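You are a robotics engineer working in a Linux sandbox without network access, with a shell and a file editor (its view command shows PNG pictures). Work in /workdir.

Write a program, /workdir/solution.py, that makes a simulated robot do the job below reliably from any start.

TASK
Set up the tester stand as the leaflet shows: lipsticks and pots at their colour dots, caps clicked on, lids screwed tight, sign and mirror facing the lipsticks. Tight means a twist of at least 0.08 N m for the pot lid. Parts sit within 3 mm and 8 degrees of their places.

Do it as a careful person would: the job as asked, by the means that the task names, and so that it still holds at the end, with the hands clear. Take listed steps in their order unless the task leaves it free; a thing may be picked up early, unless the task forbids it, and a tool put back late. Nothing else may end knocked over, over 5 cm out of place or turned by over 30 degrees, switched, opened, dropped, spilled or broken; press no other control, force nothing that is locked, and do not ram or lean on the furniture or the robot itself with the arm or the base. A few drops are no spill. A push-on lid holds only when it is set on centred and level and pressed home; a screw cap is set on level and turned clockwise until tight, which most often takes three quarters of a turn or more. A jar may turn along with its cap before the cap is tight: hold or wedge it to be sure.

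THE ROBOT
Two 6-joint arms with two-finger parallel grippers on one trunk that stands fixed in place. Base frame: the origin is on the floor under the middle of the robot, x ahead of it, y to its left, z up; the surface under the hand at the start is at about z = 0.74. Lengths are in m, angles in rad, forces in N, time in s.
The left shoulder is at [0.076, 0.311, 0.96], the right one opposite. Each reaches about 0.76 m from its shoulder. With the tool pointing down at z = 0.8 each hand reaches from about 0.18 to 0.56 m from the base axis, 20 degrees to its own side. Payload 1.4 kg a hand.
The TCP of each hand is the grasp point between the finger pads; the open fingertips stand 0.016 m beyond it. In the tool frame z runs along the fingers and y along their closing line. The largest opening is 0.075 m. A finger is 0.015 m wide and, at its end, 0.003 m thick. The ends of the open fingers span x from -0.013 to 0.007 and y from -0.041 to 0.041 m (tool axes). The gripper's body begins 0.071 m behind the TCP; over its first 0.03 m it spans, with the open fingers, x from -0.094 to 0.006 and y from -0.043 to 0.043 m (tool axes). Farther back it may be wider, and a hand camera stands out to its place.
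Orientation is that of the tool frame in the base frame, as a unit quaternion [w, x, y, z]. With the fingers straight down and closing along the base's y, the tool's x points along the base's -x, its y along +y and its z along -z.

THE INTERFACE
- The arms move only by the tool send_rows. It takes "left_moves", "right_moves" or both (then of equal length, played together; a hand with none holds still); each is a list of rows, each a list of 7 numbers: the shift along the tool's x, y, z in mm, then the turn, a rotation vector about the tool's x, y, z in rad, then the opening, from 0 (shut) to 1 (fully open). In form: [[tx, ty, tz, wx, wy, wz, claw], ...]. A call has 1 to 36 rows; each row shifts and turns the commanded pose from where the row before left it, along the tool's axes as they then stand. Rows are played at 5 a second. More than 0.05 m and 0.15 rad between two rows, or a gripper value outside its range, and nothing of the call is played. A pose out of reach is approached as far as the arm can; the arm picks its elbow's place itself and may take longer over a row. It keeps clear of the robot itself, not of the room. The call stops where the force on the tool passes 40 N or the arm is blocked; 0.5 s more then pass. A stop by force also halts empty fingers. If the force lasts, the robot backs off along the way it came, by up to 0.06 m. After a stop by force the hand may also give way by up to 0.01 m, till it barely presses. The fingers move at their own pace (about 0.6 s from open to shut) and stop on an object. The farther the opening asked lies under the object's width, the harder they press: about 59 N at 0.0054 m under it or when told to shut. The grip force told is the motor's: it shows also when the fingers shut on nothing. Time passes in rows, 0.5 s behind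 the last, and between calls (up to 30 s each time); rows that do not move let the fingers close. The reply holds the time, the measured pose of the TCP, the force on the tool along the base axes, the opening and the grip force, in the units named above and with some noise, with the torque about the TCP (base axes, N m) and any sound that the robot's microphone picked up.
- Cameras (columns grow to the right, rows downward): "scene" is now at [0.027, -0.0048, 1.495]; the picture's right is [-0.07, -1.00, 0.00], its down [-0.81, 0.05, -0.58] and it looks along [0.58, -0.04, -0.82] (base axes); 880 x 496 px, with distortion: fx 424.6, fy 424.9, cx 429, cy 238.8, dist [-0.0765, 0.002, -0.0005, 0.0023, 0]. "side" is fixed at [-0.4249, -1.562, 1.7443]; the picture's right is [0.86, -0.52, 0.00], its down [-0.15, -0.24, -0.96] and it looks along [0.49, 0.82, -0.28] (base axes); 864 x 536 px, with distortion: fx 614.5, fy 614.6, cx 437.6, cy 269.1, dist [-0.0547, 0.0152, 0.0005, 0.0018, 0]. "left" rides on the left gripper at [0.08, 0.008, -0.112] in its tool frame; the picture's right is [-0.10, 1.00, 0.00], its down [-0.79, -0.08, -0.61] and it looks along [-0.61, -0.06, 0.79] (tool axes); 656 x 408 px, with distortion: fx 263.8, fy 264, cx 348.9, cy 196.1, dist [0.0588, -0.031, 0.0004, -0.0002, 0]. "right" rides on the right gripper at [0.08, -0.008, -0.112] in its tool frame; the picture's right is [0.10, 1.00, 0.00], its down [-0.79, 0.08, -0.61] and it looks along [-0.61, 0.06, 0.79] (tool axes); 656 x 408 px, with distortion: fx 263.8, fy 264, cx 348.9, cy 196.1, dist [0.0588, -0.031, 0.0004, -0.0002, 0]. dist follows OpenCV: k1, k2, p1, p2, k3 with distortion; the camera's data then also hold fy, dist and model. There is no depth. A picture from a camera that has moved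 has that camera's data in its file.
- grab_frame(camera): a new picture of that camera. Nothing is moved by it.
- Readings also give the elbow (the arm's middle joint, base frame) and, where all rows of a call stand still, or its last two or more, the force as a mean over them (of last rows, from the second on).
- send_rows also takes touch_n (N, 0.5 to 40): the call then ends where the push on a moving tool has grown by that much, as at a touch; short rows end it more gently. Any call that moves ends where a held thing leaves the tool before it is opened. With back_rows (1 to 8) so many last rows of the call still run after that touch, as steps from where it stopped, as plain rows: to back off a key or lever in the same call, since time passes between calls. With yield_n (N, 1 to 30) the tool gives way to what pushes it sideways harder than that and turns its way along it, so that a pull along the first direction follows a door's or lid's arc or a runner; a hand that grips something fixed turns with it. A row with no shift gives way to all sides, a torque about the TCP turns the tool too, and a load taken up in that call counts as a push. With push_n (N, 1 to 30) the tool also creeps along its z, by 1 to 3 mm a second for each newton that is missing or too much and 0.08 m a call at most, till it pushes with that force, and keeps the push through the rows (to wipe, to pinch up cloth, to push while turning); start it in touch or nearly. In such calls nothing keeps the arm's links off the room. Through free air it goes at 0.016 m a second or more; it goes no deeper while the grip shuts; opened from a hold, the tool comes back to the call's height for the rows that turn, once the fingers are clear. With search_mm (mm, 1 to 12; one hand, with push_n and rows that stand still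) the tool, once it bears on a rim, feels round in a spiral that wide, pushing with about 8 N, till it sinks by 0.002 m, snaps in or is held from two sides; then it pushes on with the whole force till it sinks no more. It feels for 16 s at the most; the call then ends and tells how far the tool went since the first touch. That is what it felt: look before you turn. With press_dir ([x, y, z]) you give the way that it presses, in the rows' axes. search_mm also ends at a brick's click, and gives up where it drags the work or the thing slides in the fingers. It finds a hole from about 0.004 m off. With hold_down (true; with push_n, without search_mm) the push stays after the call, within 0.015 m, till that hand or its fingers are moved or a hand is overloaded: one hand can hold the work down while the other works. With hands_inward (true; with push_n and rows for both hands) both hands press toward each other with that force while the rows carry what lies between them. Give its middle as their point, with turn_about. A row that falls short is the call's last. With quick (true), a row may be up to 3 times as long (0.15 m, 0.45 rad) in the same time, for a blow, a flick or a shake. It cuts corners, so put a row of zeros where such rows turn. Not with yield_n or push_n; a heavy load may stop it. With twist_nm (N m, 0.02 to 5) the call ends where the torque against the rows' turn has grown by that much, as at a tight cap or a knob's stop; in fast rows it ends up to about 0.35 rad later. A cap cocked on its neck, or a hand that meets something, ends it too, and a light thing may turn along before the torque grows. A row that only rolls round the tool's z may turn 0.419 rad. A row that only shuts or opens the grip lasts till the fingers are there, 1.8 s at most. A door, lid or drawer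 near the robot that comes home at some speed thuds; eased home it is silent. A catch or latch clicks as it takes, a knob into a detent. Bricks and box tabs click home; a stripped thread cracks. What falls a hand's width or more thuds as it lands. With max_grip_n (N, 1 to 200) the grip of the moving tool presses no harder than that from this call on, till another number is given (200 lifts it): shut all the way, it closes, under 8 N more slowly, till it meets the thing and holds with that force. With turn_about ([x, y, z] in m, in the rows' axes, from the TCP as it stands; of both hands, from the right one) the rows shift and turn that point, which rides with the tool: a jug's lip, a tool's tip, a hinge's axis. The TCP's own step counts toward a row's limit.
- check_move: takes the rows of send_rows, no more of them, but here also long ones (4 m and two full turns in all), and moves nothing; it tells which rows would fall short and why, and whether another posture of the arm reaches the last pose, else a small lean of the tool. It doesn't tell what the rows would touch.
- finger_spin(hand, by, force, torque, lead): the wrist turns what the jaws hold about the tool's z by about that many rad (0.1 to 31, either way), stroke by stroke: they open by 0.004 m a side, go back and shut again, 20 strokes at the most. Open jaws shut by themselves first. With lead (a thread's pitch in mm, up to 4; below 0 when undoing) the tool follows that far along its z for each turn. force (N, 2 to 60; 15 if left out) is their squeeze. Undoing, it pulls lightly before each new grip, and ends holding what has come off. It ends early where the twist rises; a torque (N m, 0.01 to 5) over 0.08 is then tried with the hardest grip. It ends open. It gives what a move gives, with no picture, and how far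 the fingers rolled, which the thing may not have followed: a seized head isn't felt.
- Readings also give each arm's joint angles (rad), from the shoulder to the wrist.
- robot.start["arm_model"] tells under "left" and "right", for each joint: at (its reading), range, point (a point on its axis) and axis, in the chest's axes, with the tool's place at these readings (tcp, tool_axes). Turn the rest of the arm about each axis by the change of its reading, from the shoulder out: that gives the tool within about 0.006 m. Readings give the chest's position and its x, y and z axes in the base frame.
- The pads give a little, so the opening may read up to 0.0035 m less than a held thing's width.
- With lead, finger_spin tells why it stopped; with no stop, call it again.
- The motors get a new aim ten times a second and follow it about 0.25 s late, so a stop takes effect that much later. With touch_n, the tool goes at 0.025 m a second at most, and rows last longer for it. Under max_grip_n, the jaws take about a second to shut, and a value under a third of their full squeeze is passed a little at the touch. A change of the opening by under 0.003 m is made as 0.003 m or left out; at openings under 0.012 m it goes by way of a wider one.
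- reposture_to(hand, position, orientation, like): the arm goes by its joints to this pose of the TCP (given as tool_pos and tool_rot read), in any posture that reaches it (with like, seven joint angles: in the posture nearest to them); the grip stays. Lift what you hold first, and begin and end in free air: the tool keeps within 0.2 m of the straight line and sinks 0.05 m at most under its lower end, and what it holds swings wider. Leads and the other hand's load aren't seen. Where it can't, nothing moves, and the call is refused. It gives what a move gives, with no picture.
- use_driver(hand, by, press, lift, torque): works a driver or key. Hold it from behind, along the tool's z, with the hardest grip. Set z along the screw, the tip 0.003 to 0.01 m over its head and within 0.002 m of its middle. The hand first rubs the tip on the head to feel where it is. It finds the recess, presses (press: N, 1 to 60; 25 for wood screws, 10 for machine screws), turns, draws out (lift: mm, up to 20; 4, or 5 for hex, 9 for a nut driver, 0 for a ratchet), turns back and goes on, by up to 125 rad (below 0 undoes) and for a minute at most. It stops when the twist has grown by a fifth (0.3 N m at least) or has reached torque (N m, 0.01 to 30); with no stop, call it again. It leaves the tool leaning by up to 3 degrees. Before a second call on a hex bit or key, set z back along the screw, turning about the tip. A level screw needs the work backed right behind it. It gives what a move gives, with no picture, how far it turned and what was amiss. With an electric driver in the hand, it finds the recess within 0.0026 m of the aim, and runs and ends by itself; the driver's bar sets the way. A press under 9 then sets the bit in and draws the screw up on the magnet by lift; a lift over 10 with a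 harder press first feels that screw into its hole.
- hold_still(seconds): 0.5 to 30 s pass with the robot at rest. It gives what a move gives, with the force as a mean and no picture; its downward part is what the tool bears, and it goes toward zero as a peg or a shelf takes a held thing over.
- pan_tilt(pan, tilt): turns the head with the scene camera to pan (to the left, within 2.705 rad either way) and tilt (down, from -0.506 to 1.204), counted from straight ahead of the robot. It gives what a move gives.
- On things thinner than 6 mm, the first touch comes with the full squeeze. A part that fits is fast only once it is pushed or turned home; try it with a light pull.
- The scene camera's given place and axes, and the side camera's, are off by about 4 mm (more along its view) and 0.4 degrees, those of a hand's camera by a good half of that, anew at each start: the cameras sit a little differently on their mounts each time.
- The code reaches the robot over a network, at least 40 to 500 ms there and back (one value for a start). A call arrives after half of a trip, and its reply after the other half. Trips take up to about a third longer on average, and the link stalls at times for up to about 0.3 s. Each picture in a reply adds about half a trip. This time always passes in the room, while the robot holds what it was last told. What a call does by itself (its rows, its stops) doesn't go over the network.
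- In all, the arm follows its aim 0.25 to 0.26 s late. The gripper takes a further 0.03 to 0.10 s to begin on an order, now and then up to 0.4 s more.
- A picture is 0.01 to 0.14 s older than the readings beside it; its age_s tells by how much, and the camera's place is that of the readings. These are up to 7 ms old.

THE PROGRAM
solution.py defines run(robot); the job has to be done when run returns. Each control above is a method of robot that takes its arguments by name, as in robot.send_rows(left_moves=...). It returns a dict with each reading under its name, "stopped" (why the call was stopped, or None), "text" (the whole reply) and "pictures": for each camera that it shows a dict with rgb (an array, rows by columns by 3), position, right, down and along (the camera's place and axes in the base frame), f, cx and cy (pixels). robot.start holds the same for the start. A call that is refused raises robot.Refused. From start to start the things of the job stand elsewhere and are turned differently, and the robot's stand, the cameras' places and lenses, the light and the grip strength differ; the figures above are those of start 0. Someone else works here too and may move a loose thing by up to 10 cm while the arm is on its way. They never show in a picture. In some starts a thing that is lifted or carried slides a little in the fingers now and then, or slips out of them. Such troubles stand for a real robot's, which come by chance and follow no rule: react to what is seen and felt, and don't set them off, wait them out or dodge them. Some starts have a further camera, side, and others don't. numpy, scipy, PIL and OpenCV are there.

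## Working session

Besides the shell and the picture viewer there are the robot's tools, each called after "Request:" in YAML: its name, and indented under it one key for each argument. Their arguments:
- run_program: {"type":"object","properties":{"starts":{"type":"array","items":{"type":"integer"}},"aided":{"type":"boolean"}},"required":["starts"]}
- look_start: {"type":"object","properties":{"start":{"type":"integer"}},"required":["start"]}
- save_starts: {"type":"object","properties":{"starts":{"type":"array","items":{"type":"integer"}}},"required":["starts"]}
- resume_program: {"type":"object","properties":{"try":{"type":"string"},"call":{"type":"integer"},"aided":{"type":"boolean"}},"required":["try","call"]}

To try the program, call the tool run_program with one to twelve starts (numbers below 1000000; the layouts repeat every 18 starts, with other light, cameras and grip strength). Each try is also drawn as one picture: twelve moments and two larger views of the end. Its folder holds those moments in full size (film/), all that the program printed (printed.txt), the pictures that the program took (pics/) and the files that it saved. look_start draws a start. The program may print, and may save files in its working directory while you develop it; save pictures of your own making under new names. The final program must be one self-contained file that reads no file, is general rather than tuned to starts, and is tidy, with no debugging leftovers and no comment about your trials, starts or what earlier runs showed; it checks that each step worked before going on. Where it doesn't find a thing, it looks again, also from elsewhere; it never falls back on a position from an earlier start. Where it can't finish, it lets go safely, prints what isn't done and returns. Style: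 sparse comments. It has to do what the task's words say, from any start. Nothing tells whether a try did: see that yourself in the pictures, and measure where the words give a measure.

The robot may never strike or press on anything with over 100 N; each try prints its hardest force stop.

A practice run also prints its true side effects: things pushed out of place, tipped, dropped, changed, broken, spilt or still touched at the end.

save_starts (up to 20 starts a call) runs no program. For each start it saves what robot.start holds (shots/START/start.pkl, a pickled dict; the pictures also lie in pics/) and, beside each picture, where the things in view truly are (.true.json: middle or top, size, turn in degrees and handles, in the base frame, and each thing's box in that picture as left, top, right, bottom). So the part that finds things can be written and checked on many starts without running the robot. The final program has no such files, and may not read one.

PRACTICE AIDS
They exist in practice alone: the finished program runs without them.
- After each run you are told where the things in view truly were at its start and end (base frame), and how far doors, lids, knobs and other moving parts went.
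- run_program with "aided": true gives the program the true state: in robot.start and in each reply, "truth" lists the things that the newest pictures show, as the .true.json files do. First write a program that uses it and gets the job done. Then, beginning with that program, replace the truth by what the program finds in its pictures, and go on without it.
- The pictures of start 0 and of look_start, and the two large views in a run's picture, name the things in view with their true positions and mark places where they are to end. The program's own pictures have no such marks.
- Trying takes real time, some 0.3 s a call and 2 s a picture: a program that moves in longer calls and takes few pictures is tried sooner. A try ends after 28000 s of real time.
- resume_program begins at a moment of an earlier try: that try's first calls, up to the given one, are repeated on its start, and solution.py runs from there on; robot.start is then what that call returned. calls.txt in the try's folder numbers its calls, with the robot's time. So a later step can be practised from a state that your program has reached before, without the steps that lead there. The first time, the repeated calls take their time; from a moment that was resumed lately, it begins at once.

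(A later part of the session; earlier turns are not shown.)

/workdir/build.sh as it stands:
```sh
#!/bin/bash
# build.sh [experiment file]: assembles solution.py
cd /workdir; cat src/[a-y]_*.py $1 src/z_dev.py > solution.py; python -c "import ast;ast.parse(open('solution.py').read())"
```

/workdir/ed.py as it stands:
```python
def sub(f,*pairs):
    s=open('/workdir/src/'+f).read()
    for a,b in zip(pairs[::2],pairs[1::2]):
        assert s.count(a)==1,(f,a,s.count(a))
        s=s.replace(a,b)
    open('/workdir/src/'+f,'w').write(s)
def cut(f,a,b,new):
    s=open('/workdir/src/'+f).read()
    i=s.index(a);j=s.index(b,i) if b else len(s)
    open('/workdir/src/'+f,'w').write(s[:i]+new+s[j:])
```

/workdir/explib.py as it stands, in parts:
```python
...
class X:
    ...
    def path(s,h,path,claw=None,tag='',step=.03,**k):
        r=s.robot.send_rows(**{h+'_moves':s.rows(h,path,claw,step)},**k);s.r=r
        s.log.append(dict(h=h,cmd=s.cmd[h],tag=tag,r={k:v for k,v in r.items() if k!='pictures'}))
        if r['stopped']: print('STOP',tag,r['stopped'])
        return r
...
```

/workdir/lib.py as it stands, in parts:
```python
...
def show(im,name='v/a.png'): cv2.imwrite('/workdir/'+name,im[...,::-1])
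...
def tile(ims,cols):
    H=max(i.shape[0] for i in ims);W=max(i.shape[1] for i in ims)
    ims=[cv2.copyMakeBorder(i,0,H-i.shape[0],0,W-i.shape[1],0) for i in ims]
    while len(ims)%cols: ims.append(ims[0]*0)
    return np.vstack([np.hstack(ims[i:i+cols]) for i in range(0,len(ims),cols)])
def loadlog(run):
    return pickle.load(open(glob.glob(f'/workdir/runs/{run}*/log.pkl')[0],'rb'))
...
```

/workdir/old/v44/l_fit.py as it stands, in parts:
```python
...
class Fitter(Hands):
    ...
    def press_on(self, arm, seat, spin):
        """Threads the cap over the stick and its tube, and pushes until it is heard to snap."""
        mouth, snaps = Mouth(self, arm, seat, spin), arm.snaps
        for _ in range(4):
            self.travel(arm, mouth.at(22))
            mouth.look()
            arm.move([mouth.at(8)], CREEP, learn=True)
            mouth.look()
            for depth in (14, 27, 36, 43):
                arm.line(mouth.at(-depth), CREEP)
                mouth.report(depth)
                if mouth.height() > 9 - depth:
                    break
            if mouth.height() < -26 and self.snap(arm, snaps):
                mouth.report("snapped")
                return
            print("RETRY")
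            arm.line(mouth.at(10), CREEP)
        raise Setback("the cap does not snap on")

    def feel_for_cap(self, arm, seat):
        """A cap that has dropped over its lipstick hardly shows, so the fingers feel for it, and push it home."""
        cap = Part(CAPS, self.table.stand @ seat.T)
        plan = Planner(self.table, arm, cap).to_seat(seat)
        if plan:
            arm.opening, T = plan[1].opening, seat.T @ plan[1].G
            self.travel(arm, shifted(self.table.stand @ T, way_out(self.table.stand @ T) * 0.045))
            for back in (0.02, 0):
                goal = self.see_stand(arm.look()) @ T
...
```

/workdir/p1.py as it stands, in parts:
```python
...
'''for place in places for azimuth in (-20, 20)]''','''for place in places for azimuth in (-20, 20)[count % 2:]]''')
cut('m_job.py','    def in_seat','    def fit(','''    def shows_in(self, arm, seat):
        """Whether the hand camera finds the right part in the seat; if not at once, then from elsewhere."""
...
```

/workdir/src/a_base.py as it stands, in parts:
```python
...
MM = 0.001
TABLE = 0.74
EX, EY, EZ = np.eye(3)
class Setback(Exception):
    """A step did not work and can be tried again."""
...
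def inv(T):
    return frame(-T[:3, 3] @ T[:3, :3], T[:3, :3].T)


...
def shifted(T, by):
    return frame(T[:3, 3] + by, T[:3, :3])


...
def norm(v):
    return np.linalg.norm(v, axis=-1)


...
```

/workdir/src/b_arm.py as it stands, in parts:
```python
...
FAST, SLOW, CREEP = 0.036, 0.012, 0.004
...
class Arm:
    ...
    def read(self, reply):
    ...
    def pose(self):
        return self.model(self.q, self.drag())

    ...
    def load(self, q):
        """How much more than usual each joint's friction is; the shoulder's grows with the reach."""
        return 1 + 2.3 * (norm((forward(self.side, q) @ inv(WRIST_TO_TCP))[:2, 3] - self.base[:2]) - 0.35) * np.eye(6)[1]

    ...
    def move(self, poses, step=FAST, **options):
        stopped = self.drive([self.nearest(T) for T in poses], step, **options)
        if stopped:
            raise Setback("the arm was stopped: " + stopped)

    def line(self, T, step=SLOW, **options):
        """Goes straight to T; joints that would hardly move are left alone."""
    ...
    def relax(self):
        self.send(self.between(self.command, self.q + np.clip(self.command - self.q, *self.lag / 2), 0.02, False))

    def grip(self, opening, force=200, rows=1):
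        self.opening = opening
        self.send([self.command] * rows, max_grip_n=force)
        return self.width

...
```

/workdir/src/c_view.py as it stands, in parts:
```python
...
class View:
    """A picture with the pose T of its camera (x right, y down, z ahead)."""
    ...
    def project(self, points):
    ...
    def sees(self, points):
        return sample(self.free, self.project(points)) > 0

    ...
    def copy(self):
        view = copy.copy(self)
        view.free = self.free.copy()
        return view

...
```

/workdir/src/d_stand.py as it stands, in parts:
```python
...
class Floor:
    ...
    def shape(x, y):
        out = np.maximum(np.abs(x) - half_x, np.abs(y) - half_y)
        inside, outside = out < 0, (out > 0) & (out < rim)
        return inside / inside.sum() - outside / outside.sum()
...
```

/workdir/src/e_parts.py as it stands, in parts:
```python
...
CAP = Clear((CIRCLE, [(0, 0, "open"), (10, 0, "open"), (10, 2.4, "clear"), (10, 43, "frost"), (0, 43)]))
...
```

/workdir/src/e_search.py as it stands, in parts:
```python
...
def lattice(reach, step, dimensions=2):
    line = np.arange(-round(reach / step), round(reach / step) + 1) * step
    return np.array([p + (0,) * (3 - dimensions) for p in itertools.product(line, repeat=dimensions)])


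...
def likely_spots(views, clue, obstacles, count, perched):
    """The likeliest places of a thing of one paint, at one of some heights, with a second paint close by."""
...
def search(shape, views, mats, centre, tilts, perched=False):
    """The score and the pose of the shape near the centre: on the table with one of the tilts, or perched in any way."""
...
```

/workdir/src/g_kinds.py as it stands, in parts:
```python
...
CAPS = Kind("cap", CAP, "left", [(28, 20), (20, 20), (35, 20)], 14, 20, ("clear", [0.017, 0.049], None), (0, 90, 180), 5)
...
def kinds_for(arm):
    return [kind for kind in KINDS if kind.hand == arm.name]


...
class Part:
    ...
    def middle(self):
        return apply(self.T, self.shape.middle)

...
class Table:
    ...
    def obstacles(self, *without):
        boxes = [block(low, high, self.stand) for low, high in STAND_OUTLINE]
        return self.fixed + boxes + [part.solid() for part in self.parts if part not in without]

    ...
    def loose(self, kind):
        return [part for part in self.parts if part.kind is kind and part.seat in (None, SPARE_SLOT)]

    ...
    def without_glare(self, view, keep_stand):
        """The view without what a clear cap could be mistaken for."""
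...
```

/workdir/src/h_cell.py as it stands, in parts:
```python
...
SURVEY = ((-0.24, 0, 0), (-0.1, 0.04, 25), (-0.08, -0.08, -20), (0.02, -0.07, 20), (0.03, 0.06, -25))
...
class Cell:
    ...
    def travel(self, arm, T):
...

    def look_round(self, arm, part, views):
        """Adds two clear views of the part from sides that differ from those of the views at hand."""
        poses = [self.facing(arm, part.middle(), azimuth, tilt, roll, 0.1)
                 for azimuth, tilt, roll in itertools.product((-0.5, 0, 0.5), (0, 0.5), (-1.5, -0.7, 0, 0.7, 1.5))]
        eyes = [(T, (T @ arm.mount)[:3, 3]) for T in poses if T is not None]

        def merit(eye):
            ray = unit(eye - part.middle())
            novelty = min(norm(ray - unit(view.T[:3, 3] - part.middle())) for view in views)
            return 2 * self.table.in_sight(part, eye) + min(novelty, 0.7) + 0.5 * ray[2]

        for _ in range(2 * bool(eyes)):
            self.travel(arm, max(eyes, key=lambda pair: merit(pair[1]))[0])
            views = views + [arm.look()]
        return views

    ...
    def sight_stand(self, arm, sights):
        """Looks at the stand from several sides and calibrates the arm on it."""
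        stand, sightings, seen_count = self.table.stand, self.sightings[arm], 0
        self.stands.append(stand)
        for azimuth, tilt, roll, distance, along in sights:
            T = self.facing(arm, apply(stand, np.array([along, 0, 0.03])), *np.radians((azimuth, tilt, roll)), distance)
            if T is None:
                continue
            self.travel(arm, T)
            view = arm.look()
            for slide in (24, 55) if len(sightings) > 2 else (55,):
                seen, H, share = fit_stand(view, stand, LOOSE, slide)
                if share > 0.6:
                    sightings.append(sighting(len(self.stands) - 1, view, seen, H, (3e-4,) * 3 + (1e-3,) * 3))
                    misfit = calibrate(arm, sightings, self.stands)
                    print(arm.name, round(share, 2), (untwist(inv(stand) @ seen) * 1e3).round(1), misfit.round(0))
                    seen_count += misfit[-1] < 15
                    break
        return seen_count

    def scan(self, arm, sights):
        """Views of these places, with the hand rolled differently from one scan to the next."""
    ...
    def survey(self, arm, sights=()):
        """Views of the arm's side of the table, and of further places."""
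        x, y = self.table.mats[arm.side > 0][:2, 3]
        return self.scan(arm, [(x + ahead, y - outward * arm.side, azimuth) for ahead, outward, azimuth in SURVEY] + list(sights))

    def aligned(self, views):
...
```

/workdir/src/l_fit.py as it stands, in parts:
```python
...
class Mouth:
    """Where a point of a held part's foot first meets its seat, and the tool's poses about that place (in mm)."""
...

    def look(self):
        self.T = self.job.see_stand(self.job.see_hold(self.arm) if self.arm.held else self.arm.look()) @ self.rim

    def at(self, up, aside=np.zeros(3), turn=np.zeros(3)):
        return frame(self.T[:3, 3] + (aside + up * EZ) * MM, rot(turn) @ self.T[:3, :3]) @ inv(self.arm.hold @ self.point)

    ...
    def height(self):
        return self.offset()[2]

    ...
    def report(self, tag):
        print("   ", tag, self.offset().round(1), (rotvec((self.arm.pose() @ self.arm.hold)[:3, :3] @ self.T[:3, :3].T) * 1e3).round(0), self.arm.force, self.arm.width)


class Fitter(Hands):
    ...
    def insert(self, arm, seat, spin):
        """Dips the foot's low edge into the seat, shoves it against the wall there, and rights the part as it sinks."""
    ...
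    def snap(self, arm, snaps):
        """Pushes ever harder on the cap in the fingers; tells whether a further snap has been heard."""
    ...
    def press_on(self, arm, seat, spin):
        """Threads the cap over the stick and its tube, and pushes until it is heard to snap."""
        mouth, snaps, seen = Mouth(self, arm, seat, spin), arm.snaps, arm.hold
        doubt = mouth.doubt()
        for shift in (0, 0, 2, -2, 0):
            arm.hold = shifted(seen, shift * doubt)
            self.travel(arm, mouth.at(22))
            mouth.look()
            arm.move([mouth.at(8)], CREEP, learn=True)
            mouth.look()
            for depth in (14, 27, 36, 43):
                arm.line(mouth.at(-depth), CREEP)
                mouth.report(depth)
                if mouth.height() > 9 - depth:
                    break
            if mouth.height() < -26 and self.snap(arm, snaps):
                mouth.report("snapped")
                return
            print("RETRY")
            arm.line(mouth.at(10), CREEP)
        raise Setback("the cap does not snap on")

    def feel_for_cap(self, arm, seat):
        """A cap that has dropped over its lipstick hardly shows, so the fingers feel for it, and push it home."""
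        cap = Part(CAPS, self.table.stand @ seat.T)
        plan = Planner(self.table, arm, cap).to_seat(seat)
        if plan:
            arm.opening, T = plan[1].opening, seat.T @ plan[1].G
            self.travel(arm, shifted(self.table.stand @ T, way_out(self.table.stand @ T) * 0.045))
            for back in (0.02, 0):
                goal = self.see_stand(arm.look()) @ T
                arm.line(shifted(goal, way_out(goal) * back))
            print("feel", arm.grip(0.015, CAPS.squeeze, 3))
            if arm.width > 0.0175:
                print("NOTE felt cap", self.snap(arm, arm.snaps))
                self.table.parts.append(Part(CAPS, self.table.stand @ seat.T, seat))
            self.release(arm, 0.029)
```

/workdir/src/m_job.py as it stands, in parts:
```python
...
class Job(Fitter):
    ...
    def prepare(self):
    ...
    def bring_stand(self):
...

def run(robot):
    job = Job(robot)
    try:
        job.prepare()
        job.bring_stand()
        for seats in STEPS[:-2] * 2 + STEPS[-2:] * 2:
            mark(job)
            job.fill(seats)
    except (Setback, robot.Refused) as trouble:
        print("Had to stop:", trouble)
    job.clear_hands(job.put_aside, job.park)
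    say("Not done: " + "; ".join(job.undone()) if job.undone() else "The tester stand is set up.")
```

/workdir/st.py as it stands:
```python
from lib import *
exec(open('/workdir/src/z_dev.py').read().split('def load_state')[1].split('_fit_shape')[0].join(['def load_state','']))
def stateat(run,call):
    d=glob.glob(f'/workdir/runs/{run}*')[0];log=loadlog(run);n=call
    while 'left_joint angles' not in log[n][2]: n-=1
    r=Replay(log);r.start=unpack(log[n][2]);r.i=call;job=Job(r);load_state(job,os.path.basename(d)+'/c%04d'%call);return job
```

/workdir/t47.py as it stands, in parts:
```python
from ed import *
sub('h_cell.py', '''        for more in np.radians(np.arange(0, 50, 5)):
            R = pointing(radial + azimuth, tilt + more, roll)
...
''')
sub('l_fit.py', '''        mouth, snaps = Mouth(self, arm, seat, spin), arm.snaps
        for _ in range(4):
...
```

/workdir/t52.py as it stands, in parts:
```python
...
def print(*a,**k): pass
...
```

```bash
cd /workdir; sed -n '/^===== lid right call 174/,/^===== lid right call [3]/p' runs/047_start68/dbg.txt | grep -vE "^(stand|SOUND|sharpen)" | head -40 | cut -c1-130; sed -n '/^===== cap left call 750/,$p' runs/047_start68/dbg.txt | grep -E "^(found cap|SETBACK|=====|take|spot|NOTE|SHORT|width|down|perched)" | cut -c1-150
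```

```text
===== lid right call 174 336.5
spot 1 lid 0.68 0.68 [-1. -1.  0.] 0
take lid 0.39 True lean 0.0 skew 0.0 0.049 0.01
miss [-1.4  1.1  1.4 -7.9 -3.3  0.2]
width 0.0344 16.3
hold 0.57 [0.4 0.  0.  0.  0.  0. ]
hold 0.35 [ 0.  0. -0. -0. -0. -0.]
hold 0.34 [ 0.2 -0.   0.  -0.   0.  -0. ]
    hover [ 0.4 -1.7  2.2] [-6.  2. -3.] [-0.5 -0.8  1.6] 0.0344
    down [ 1.7 -1.8 -2.3] [-5. -3. -4.] [0.9 1.3 6.2] 0.0344
    turned [ 7.9  5.8 -2.6] [ -34.  -37. 2688.] [5.2 5.3 1.4] 0.0344
RETRY
hold 0.46 [-1.2 -0.  -0.   0.  -0.   0. ]
hold 0.44 [ 0.2 -0.   0.1  0.   0.   0. ]
    hover [ 1.7 -3.4  0.3] [-5.  1. -2.] [1.2 0.6 1.2] 0.0344
    down [ 1.1 -4.4 -3.2] [-5. -1. -8.] [-0.8 -1.9  5. ] 0.0344
    turned [ 6.9  4.3 -3.2] [ -31.  -33. 2691.] [4.9 3.7 1. ] 0.0344
RETRY
hold 0.44 [-2.2  0.  -0.1 -0.  -0.1 -0. ]
hold 0.43 [ 0.  -0.  -0.   0.   0.1  0. ]
    hover [0.2 0.3 3.4] [ 1. -5.  1.] [0.1 0.1 2.1] 0.0344
    down [-1.2 -0.1 -3.8] [ 3. -4. -1.] [-2.3 -3.9  4.4] 0.0344
    turned [ 5.9  7.  -2.8] [ -16.  -51. 2688.] [4.2 5.8 0.3] 0.0344
RETRY
SETBACK in fit: the lid does not find its thread
hold 0.41 [ 1.3  0.   0.  -0.  -0.1 -0. ]
hold 0.43 [ 0.1 -0.   0.   0.   0.2  0. ]
    hover [-1.2 -1.1  2.7] [-3.  1. -1.] [-3.7 -6.5 -0.3] 0.0344
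    down [ 0.5 -0.4 -4.2] [-4. -2.  2.] [0.  2.9 5.3] 0.0344
    turned [ 0.8 -1.7 -9.1] [ -17.   11. 2696.] [4.5 5.7 0.2] 0.0344
    gripped [ 1.1 -0.3 -4.5] [-3.  1. -2.] [1.5 2.  3.6] 0.0337
    stroke 3.75 12 11 0.0337
    gripped [ 1.7  0.2 -3.8] [ 1. -0. -5.] [0.1 0.1 4. ] 0.0337
       3.75 23 0.18 [-2.3  1.9 -4.8]
    stroke 3.75 18 23 0.0337
    gripped [ 1.5 -0.8 -4.6] [-1. -2. -6.] [0.4 2.  3.9] 0.0337
       0.25 30 0.4 [-1.3 -0.1 -4.3]
    stroke 0.25 18 30 0.0333
===== lid right call 291 596.0
spot 1 lid 0.58 0.58 [-1. -1.  0.] 0
===== cap left call 750 1495.8
SHORT 756 n: row 6 (row 6: the arm would meet the robot's body; short by 0.004 m and 0.105 rad)
SETBACK the arm was stopped on its way: the arm fell short call 757
found cap 0.78 [0.619 0.227 0.756] [ 0.91 -0.41  0.  ] False
found cap 0.73 [0.612 0.147 0.756] [0.58 0.81 0.  ] False
found cap 0.62 [0.605 0.194 0.756] [-0.3  -0.96  0.  ] False
found cap 0.61 [ 0.615 -0.011  0.75 ] [-0.99 -0.12  0.  ] False
found cap 0.31 [0.382 0.448 0.75 ] [-0. -1.  0.] False
===== cap left call 794 1586.8
spot 1 cap 0.81 0.82 [-1. -1.  0.] 0
take cap 2.21 False lean 90.0 skew 0.0 0.034 0.02
width 0.0181 13.1
down [-10.5   0.3  -1.1  -3.8  12.3  -0.3]
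===== cap left call 810 1623.7
spot 3 cap 0.38 0.55 [ 2.     -6.     -0.0095] 0
take cap 1.48 False lean -100.0 skew 0.0 0.034 0.028
width 0.0185 14.6
down [ 0.1  0.8  0.6 -3.6 -1.5  6.6]
===== cap left call 832 1674.9
spot 1 cap 0.6 0.58 [ 0. -2.  0.] 0
take cap 2.86 False lean -45.0 skew 0.0 0.034 0.028
width 0.0181 12.7
down [  5.    4.1  20.9  18.  -65.4 -27.9]
===== cap left call 852 1703.8
spot 3 cap 0.14 0.67 [10. -5.  0.] 0
take cap 3.05 False lean -45.0 skew 0.0 0.034 0.028
width 0.0189 14.7
down [ -1.    0.6  19.4   8.6 -37.  -23.5]
===== cap left call 877 1751.6
spot 3 cap 0.33 0.72 [ 7. -8.  0.] 0
take cap 2.84 False lean 110.0 skew 0.0 0.034 0.028
width 0.0196 15.6
down [-0.6  1.7  0.1 -5.5  3.3  8. ]
===== cap left call 897 1795.1
spot 1 cap 0.63 0.63 [-1. -1.  0.] 0
take cap 3.17 False lean -120.0 skew 0.0 0.034 0.028
width 0.0189 14.0
down [ -3.3  -2.8   0.5   4.1 -10.4  -8.6]
===== cap left call 915 1854.2
spot 3 cap 0.6 0.61 [1. 2. 0.] 0
take cap 3.05 False lean -45.0 skew 0.0 0.034 0.028
width 0.0189 11.9
down [  1.9  -1.7  -0.6 -12.1  -9.2   1.6]
===== cap left call 935 1896.5
spot 1 cap 0.55 0.55 [0. 4. 0.] 0
take cap 0.18 True lean 0.0 skew 0.0 0.034 0.028
width 0.0192 15.4
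===== cap left call 960 1933.1
spot 1 cap 0.65 0.59 [ 0. -2.  0.] 0
take cap 3.01 False lean -45.0 skew 0.0 0.034 0.028
width 0.0185 8.1
down [ 0.5 -2.6  0.9 -7.2 -5.9  1.3]
===== cap left call 976 1968.8
spot 1 cap 0.56 0.56 [-1.  3.  0.] 0
take cap 0.19 True lean 0.0 skew 0.0 0.034 0.028
width 0.0192 15.3
===== cap left call 1001 2006.2
spot 3 cap 0.58 0.6 [-6. -5.  0.] 0
take cap 3.06 False lean -45.0 skew 0.0 0.034 0.028
NOTE doubt
spot 3 cap 0.59 0.57 [ 2.      2.     -2.4613] 0
take cap 3.05 False lean -45.0 skew 0.0 0.034 0.028
width 0.0189 16.8
down [  9.   -5.8  26.1  -5.  -83.8 -45.1]
===== cap left call 1037 2087.5
spot 3 cap 0.1 0.71 [5. 0. 0.] 0
take cap 1.65 False lean 135.0 skew 0.0 0.057 0.021500000000000002
width 0.0429 15.9
down [ 1.3  0.4  0.7 -8.2 -2.8  5.3]
===== cap left call 1057 2127.5
spot 1 cap 0.5 0.48 [-1. -5.  0.] 0
take cap 2.96 False lean -45.0 skew 0.0 0.034 0.028
width 0.0189 10.3
down [-0.3 -0.1 -1.2 -1.4  0.6  4.5]
===== cap left call 1077 2157.8
spot 1 cap 0.67 0.68 [ 2. -4.  0.] 0
take cap 0.15 True lean 0.0 skew 0.0 0.034 0.028
width 0.0181 12.8
===== cap left call 1102 2192.7
spot 1 cap 0.81 0.81 [-1.  1.  0.] 0
take cap 3.07 False lean 135.0 skew 0.2 0.055 0.021500000000000002
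width 0.0459 12.4
down [-2.6  0.8  0.6  2.3 -7.  11.1]
===== cap left call 1119 2228.6
spot 1 cap 0.54 0.55 [-3. -4.  0.] 0
take cap 2.85 False lean -45.0 skew 0.0 0.034 0.028
width 0.0189 14.1
down [ 0.9  3.5  3.8 17.5 -5.9  7.9]
===== cap left call 1139 2259.1
spot 1 cap 0.66 0.65 [-1. -2.  0.] 0
take cap 0.17 True lean 0.0 skew 0.0 0.034 0.028
width 0.0189 13.5
===== cap left call 1164 2293.3
spot 3 cap 0.07 0.17 [7. 2. 0.] 0
SETBACK the cap is not where it was call 1172
found cap 0.74 [0.354 0.37  0.75 ] [ 0.95 -0.32  0.  ] False
===== cap left call 1210 2395.6
spot 1 cap 0.6 0.64 [-1. -2.  0.] 0
take cap 2.54 False lean -100.0 skew 0.45 0.043 0.02
width 0.0181 14.3
down [ 0.3  2.3  1.  -5.  -2.4  7.6]
===== cap left call 1231 2435.2
spot 1 cap 0.56 0.56 [-1. -2.  0.] 0
take cap 2.86 False lean -45.0 skew 0.0 0.034 0.028
width 0.0185 9.0
down [-1.2  0.3 -2.8  0.6  5.8  5.7]
===== cap left call 1247 2460.5
spot 1 cap 0.66 0.67 [ 3. -2.  0.] 0
take cap 0.69 True lean 0.0 skew 0.0 0.034 0.028
width 0.0181 13.2
===== mirror right call 1280 2509.3
spot plate 0.39 [0.001 0.    0.   ]
take mirror 2.72 True lean 0.0 skew 0.4188790204786391 0.026 0.08700000000000001
width 0.0033 56.1
===== sign left call 1321 2577.2
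spot plate 0.48 [-0.001  0.001  0.   ]
take sign 3.42 True lean 5.0 skew 0.5235987755982988 0.028 0.08700000000000001
width 0.0033 56.2
```

```bash
cd /workdir; cat dg.py | head -20; python dg.py 047_start68 843 851 | cut -c1-230;  python dg.py 047_start68 750 757 | cut -c1-230; cat cr.py
```

```text
import sys,glob,re
d=glob.glob(f'/workdir/runs/{sys.argv[1]}*')[0];a,b=int(sys.argv[2]),int(sys.argv[3]);n=0
for l in open(d+'/dbg.txt'):
    m=re.match(r'=====.* call (\d+)',l)
    if m: n=int(m[1])
    if a<=n<=b and not l.startswith(('STATE','stand 0','SHORT')+tuple(sys.argv[4:])): print(re.sub(r'(\d\.\d{3})\d+',r'\1',re.sub(' +',' ',l.rstrip()))[:150])
===== cap left call 750 1495.8
SETBACK the arm was stopped on its way: the arm fell short call 757
found sign 0.56 [0.66 0.135 0.796] [0. 0. 1.] False
found cap 0.78 [0.619 0.227 0.756] [ 0.91 -0.41 0. ] False
found cap 0.73 [0.612 0.147 0.756] [0.58 0.81 0. ] False
found cap 0.62 [0.605 0.194 0.756] [-0.3 -0.96 0. ] False
found cap 0.61 [ 0.615 -0.011 0.75 ] [-0.99 -0.12 0. ] False
found cap 0.31 [0.382 0.448 0.75 ] [-0. -1. 0.] False
from lib import *
# cr.py RUN call[:x,y,w,h] ... crops
log=loadlog(sys.argv[1]);ims=[]
for a in sys.argv[2:]:
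    c,_,b=a.partition(':');i=int(c)
    while log[i][0]!='grab_frame': i+=1
    im=cv2.imdecode(list(log[i][2]['pictures'].values())[0]['rgb'],-1)
    if b: x,y,w,h=map(int,b.split(','));im=zoom(im[y:y+h,x:x+w],440/w)
    im=im.copy();cv2.putText(im,str(i),(5,20),0,.7,(0,255,255),2);ims.append(im)
show(tile(ims,min(len(ims),3 if ims[0].shape[1]<500 else 2)))
```

```bash
cd /workdir; python - <<'E'
exec(open("lib.py").read())
log=loadlog('047_start68')
for a,b in ((750,758),(843,853),(868,878),(1028,1038)):
  for i in range(a,b):
    n,k,r=log[i]
    if n=='grab_frame': print(i,'pic');continue
    print(i,n,len(k.get('left_moves',[])),r['left_tool_pos'],r['left_force'],r['left_gripper_width'],r['left_joint angles'])
  print()
E
python cr.py 047_start68 852 877 1037 935
```

```text
750 send_rows 6 [0.3041, 0.3058, 0.7974] [0.7, -0.1, -3.1] 0.0311 [0.152, 0.204, 0.0, 2.405, 0.572, 1.562, -1.58]
751 reposture_to 0 [0.3037, 0.3057, 0.7975] [0.8, -0.3, 0.5] 0.0311 [0.154, 0.204, 0.0, 2.405, 0.574, 1.564, -1.58]
752 send_rows 10 [0.3041, 0.2828, 0.8395] [-1.3, 3.4, 1.2] 0.0751 [0.574, 0.377, 0.0, 2.246, 0.812, 2.105, -1.086]
753 pic
754 send_rows 18 [0.2724, 0.3201, 0.8871] [3.6, -0.1, 1.4] 0.0751 [-0.175, -0.326, 0.0, 2.47, 0.691, 1.318, -0.62]
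755 pic
756 send_rows 13 [0.2647, 0.3034, 0.8873] [2.6, 1.6, 0.1] 0.0751 [-0.026, -0.337, 0.0, 2.47, 0.695, 1.548, -0.04]
757 reposture_to 0 [0.2647, 0.3029, 0.8874] [0.0, 0.0, -0.9] 0.0751 [-0.024, -0.337, 0.0, 2.47, 0.695, 1.548, -0.035]

843 pic
844 send_rows 1 [0.3393, 0.2098, 0.7516] [-2.4, 1.4, 4.4] 0.0181 [0.103, 0.384, 0.0, 2.738, -0.6, 1.061, -0.555]
845 pic
846 send_rows 4 [0.3408, 0.2095, 0.7709] [-0.1, 0.5, -4.0] 0.0185 [0.103, 0.272, 0.0, 2.724, -0.473, 1.061, -0.555]
847 reposture_to 0 [0.3399, 0.2103, 0.7704] [1.3, -1.0, -0.6] 0.0181 [0.101, 0.272, 0.0, 2.724, -0.468, 1.061, -0.555]
848 send_rows 24 [0.311, 0.2915, 0.7988] [-3.1, 1.4, 3.8] 0.0181 [0.387, 0.923, 0.0, 1.688, 1.241, 1.991, -0.494]
849 send_rows 5 [0.3086, 0.295, 0.7971] [-1.5, -1.6, 9.9] 0.0181 [0.403, 0.962, 0.0, 1.681, 1.262, 2.035, -0.485]
850 send_rows 2 [0.3085, 0.295, 0.7982] [2.1, -1.0, 2.2] 0.0181 [0.403, 0.96, 0.0, 1.681, 1.265, 2.037, -0.485]
851 send_rows 1 [0.3085, 0.2952, 0.7982] [1.1, -0.1, 0.9] 0.0314 [0.403, 0.96, 0.0, 1.681, 1.265, 2.037, -0.485]
852 send_rows 6 [0.3181, 0.2812, 0.8333] [0.2, 0.7, -2.3] 0.0314 [0.426, 0.902, 0.0, 1.606, 1.398, 2.014, -0.464]

868 send_rows 1 [0.3234, 0.2871, 0.7557] [-1.7, -1.0, 1.9] 0.0189 [0.374, 0.504, 0.0, 2.318, 0.51, 2.335, 1.822]
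869 pic
870 send_rows 4 [0.3241, 0.2868, 0.7737] [-1.2, 0.1, -2.7] 0.0189 [0.374, 0.442, 0.0, 2.307, 0.583, 2.335, 1.822]
871 reposture_to 0 [0.3235, 0.2869, 0.7735] [-1.6, -0.3, 0.0] 0.0189 [0.375, 0.443, 0.0, 2.307, 0.585, 2.335, 1.82]
872 send_rows 36 [0.313, 0.2926, 0.801] [-3.3, 1.8, 2.9] 0.0189 [0.387, 0.908, 0.0, 1.696, 1.23, 2.007, -0.476]
873 send_rows 1 [0.313, 0.2925, 0.801] [-3.1, 2.8, 3.5] 0.0189 [0.387, 0.908, 0.0, 1.696, 1.23, 2.007, -0.476]
874 send_rows 3 [0.3138, 0.2919, 0.7996] [-0.4, -0.6, 10.8] 0.0189 [0.401, 0.942, 0.0, 1.672, 1.257, 2.025, -0.494]
875 send_rows 2 [0.3141, 0.2924, 0.8009] [0.0, -0.6, 2.3] 0.0189 [0.403, 0.942, 0.0, 1.672, 1.26, 2.03, -0.497]
876 send_rows 1 [0.3141, 0.2921, 0.8009] [-0.9, 1.1, 1.1] 0.0318 [0.403, 0.942, 0.0, 1.672, 1.26, 2.03, -0.497]
877 send_rows 6 [0.3227, 0.2779, 0.8358] [1.7, 0.3, -2.5] 0.0318 [0.429, 0.89, 0.0, 1.593, 1.398, 2.011, -0.476]

1028 send_rows 5 [0.2987, 0.262, 0.7552] [0.3, 4.9, 5.6] 0.0348 [-0.204, 0.468, 0.0, 2.405, 0.476, 0.796, -1.806]
1029 pic
1030 send_rows 1 [0.2992, 0.2614, 0.7553] [0.0, 3.8, 6.2] 0.0189 [-0.204, 0.469, 0.0, 2.405, 0.471, 0.792, -1.798]
1031 pic
1032 send_rows 4 [0.2999, 0.2613, 0.7735] [0.3, 0.3, -3.3] 0.0189 [-0.204, 0.401, 0.0, 2.391, 0.557, 0.791, -1.798]
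1033 send_rows 26 [0.3081, 0.2927, 0.8042] [-1.4, 1.2, 6.4] 0.0189 [0.389, 0.915, 0.0, 1.693, 1.26, 1.995, -0.49]
1034 send_rows 6 [0.3148, 0.3012, 0.8023] [-1.7, -0.5, 10.5] 0.0189 [0.393, 0.958, 0.0, 1.676, 1.269, 2.077, -0.489]
1035 send_rows 2 [0.315, 0.3029, 0.8038] [-2.1, 0.5, 2.6] 0.0189 [0.391, 0.958, 0.0, 1.674, 1.278, 2.084, -0.49]
1036 send_rows 1 [0.3149, 0.3027, 0.8038] [-2.3, 1.4, 1.6] 0.0318 [0.391, 0.958, 0.0, 1.674, 1.278, 2.082, -0.49]
1037 send_rows 6 [0.3229, 0.2878, 0.8392] [0.6, 0.5, -1.8] 0.0318 [0.415, 0.906, 0.0, 1.595, 1.419, 2.056, -0.469]
```

View /workdir/v/a.png

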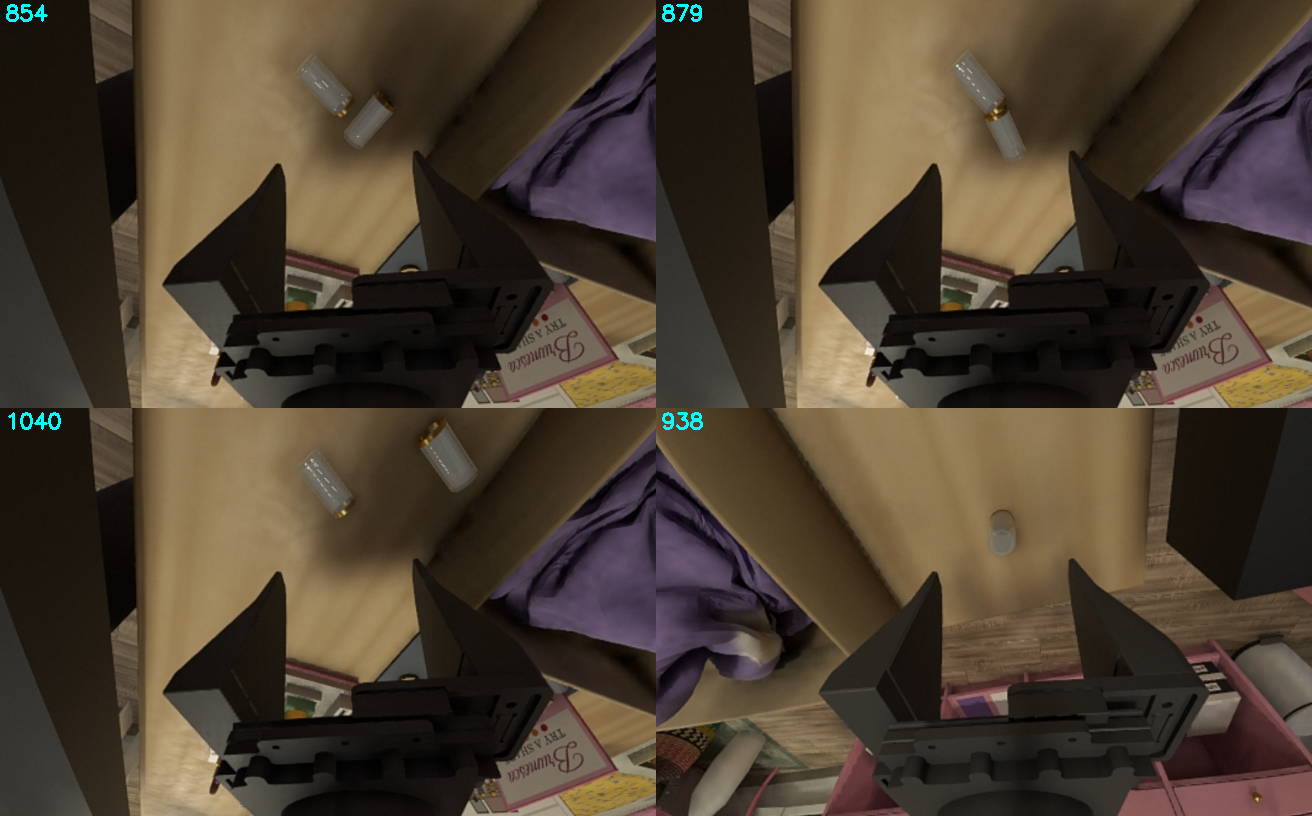

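```bash
cd /workdir; cat > t57.py <<'E'
exec(open("st.py").read())
def getviews(run,call):
    with open(glob.glob(f'/workdir/runs/{run}*')[0]+'/views.pkl','rb') as f:
        while True:
            c,ds=pickle.load(f)
            if c>=call: break
    out=[]
    for d in ds:
        w=View.__new__(View);w.__dict__.update(d);w.rgb=cv2.imdecode(d['png'],-1);w.free=cv2.imdecode(d['free'],-1);out.append(w)
    return out
def keep_views(v): pass
if __name__=='__main__':
    job=stateat('047_start68',794);t=job.table;views=getviews('047_start68',790)
    P=np.array([0.303,0.305,0.75])
    ims=[]
    for v in views:
        uv=v.project(P);print(v.T[:3,3],uv.round(),v.sees(P[None]))
        if 0<uv[0]<v.rgb.shape[1] and 0<uv[1]<v.rgb.shape[0]:
            im=v.rgb.copy();im[v.free==0]//=2;cv2.circle(im,tuple(uv.astype(int).tolist()),30,(0,255,0));ims.append(cv2.resize(im,(492,306)))
    show(tile(ims,3))
    t.parts=[p for p in t.parts if p.kind is not CAPS]
    vs=[t.without_glare(v,False) for v in views]
    print([s.round(3) for s in likely_spots(vs,CAPS.clue,t.obstacles(),16,False)])
    s,T=search(CAP,vs,t.mats,P,CAPS.tilts);print(s,T[:3,3])
E
python t57.py
```

```text
LOADED /workdir/runs/047_start68/c0794.state 0.035261399240029405
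[ 0.0232 -0.0066  1.4952] [233. 351.] [ True]
[0.2668 0.1005 1.0163] [637. -91.] [False]
[0.3154 0.0819 1.0163] [ 532. -849.] [False]
[ 0.2596 -0.0094  1.0083] [1179. -710.] [False]
[ 0.3214 -0.009   0.9978] [  828. -9297.] [False]
[0.3165 0.2158 1.0163] [ 341. -197.] [False]
[0.3844 0.1781 1.0154] [ 542. -167.] [False]
[0.4043 0.1355 1.0019] [   92. -1862.] [False]
[0.4432 0.1305 0.9877] [ 5331. -5909.] [False]
[0.4474 0.2258 0.9933] [ -834. -3856.] [False]
[0.2411 0.3717 1.0164] [ 234. -115.] [False]
[0.258  0.2216 1.02  ] [ 470. -111.] [False]
[ 0.1854 -0.0036  1.0162] [713.  29.] [False]
[ 0.35   -0.0704  0.9923] [-5176. -8537.] [False]
[0.3616 0.0035 1.0008] [1016. -186.] [False]
[0.4883 0.1467 0.9889] [-4847. -6234.] [False]
[0.5116 0.1429 0.9704] [ 7463. -3745.] [False]
[0.5399 0.3968 0.9803] [-7111. -3872.] [False]
[array([0.612, 0.148, 0.757]), array([ 0.604, -0.008,  0.757]), array([0.604, 0.188, 0.757]), array([0.632, 0.22 , 0.757]), array([0.596, 0.216, 0.789]), array([ 0.628, -0.008,  0.757]), array([0.612, 0.232, 0.757]), array([0.588, 0.152, 0.789]), array([0.58 , 0.188, 0.789]), array([0.304, 0.292, 0.757]), array([0.292, 0.272, 0.789]), array([0.38 , 0.384, 0.757]), array([0.364, 0.368, 0.789]), array([0.38 , 0.428, 0.757]), array([0.364, 0.408, 0.789]), array([0.172, 0.576, 0.789])]
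0.38847852243250913 [0.3113 0.3191 0.75  ]
```

View /workdir/v/a.png

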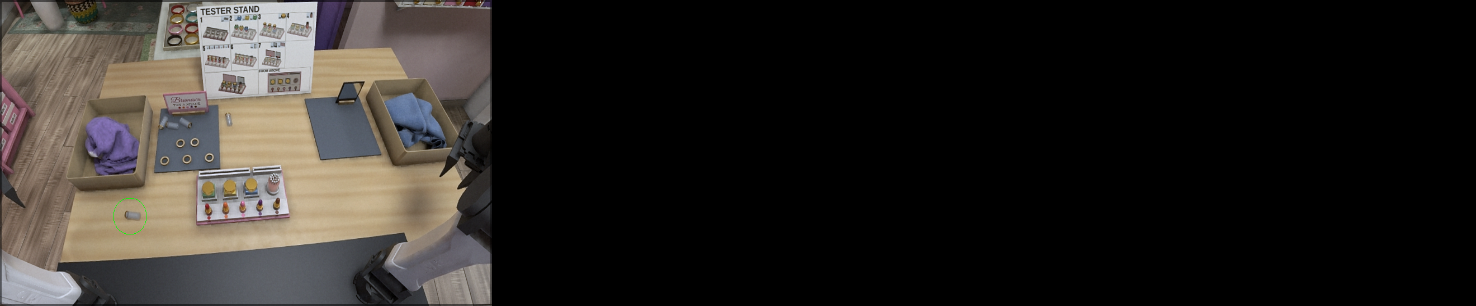

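```bash
cd /workdir; cat > /tmp/p4.py <<'E'
import sys; sys.path.insert(0,'/workdir')
from ed import *
sub('h_cell.py','''            self.travel(arm, max(eyes, key=lambda pair: merit(pair[1]))[0])
            views = views + [arm.look()]
''','''            views = views + [self.look_from(arm, max(eyes, key=lambda pair: merit(pair[1]))[0])]
''','''    def look_round(self''','''    def look_from(self, arm, T):
        """A view from T, or from as far as the arm gets toward it."""
        with contextlib.suppress(Setback):
            self.travel(arm, T)
        return arm.look()

    def look_round(self''','''            self.travel(arm, T)
            view = arm.look()
            for slide''','''            view = self.look_from(arm, T)
            for slide''','''                self.travel(arm, T)
                views.append(arm.look())
''','''                views.append(self.look_from(arm, T))
''','''        """Views of the arm's side of the table, and of further places."""
        x, y = self.table.mats[arm.side > 0][:2, 3]
        return self.scan(arm, [(x + ahead, y - outward * arm.side, azimuth) for ahead, outward, azimuth in SURVEY] + list(sights))
''','''        """Views of the arm's side of the table and of further places, then of what these have left out."""
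        x, y = self.table.mats[arm.side > 0][:2, 3]
        views = self.scan(arm, [(x + ahead, y - outward * arm.side, azimuth) for ahead, outward, azimuth in SURVEY] + list(sights))
        places = [part.middle() for kind in kinds_for(arm) for part in self.table.loose(kind)]
        for place in places + [np.array([x, -arm.side * y, TABLE]) for x in (0.28, 0.36) for y in (0.2, 0.3, 0.4)]:
            if not any(view.sees(place + lattice(0.02, 0.02)).all() for view in views):
                print("NOTE hole", place)
                views += self.scan(arm, [(*place[:2], 0)])
        return views
''','''        stand, sightings, seen_count = self.table.stand, self.sightings[arm], 0
''','''        stand, sightings = self.table.stand, self.sightings[arm]
''','''                    seen_count += misfit[-1] < 15
''','','''        return seen_count
''','')
sub('b_arm.py','''    def look(self):''','''    def regrip(self):
        """Lets the held part right itself where it stands, and takes it again."""
        span, self.span = self.span, 0
        self.relax()
        self.grip(round(span + 0.009, 3))
        self.grip(0, self.held.kind.squeeze)
        self.span = span

    def look(self):''')
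cut('l_fit.py','''        mouth, snaps, seen = Mouth''','''    def feel_for_cap''','''        mouth, snaps = Mouth(self, arm, seat, spin), arm.snaps
        doubt = mouth.doubt()
        seen = shifted(arm.hold, max(norm((arm.hold - arm.grasped)[:3, 3]) / MM - 4, 0) * doubt)
        for shift in (0, 0, 2, -2, 4):
            arm.hold = shifted(seen, shift * doubt)
            self.travel(arm, mouth.at(22))
            mouth.look()
            arm.move([mouth.at(8)], CREEP, learn=True)
            mouth.look()
            for depth in (14, 27, 36, 43):
                arm.line(mouth.at(-depth), CREEP)
                mouth.report(depth)
                if mouth.height() > 9 - depth:
                    break
            for _ in range(3 * (mouth.height() < -29)):
                if self.snap(arm, snaps):
                    mouth.report("snapped")
                    return
                print("NOTE regrip")
                arm.regrip()
                seen = arm.hold = inv(arm.pose()) @ shifted(mouth.T, -seat.depth * EZ)
            print("RETRY")
            arm.line(mouth.at(10), CREEP)
        raise Setback("the cap does not snap on")

''')
sub('m_job.py','''        job.prepare()
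        job.bring_stand()
''','''        insist(job.prepare)
        insist(job.bring_stand)
''','''def run(robot):''','''def insist(action):
    for _ in range(2):
        with contextlib.suppress(Setback):
            return action()
    return action()


def run(robot):''')
E
python /tmp/p4.py; grep -hE "^    43 " runs/04[457]*/dbg.txt | sed 's/.*43 \[\([^]]*\)\].*/\1/' | awk '{printf "%d\n",$3}' | sort -n | uniq -c | tr '\n' ';'; echo;  grep -hE -B1 "^    pushed 10" runs/04[457]*/dbg.txt | grep -E "^    (27|36) " | cut -c1-60; cat exp/e40.py | head -20
```

```text
      2 -43;      2 -41;      9 -40;     23 -39;     37 -38;     42 -37;     20 -36;      2 -35;      2 -34;      1 -33;
    36 [ -1.5  -3.  -26. ] [-15.  14.   3.] [ 3.7 -4.8  9.2]


def run(robot):
    import pickle
    job = Job(robot)
    arm = job.arms["left"]
    arm.anchor()
    job.travel(arm, frame((0.38, 0.2, 0.95), pointing(-0.3, 0.1)))
    rng, out = np.random.default_rng(1), []
    near = [ROBOT_PLATE, block((-0.05, 0.22, 0.9), (0.13, 0.38, 1.2)), block((-0.1, -0.1, 0.9), (0.1, 0.1, 1.5))]
    while len(out) < 900:
        T = frame(rng.uniform((0.18, -0.22, 0.75), (0.42, 0.5, 1.0)), pointing(rng.uniform(-3.14, 3.14), rng.uniform(0, 1.05), rng.uniform(-3.14, 3.14)))
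        q = backward(-1, T)
        if q is None or (q < Q_LOW).any() or (q > Q_HIGH).any():
            continue
        gap = clearance(np.vstack([apply(T, hand_points(0.03)), wrist_points(arm, q)]), near, 0.1)
        if not -0.02 < gap < 0.07:
            continue
        rows, at = [], arm.aim
        for t in (0.25, 0.5, 0.75, 0.9, 1):
```

```bash
cd /workdir && ./build.sh && wc -l solution.py src/*.py && python -c "import ast;ast.parse(open('solution.py').read())" && ls runs | tail -12
```

```text
  2572 solution.py
    92 src/a_base.py
   236 src/b_arm.py
   175 src/c_view.py
   157 src/d_stand.py
   220 src/e_parts.py
   188 src/e_search.py
    58 src/f_space.py
   281 src/g_kinds.py
   197 src/h_cell.py
   185 src/i_plan.py
    54 src/j_stand.py
   131 src/k_hand.py
   242 src/l_fit.py
   241 src/m_job.py
   115 src/z_dev.py
  5144 total
046_start50
046_start52
047_start55
047_start59
047_start60
047_start62
047_start64
047_start66
047_start68
047_start70
047_start71
999_replay
```

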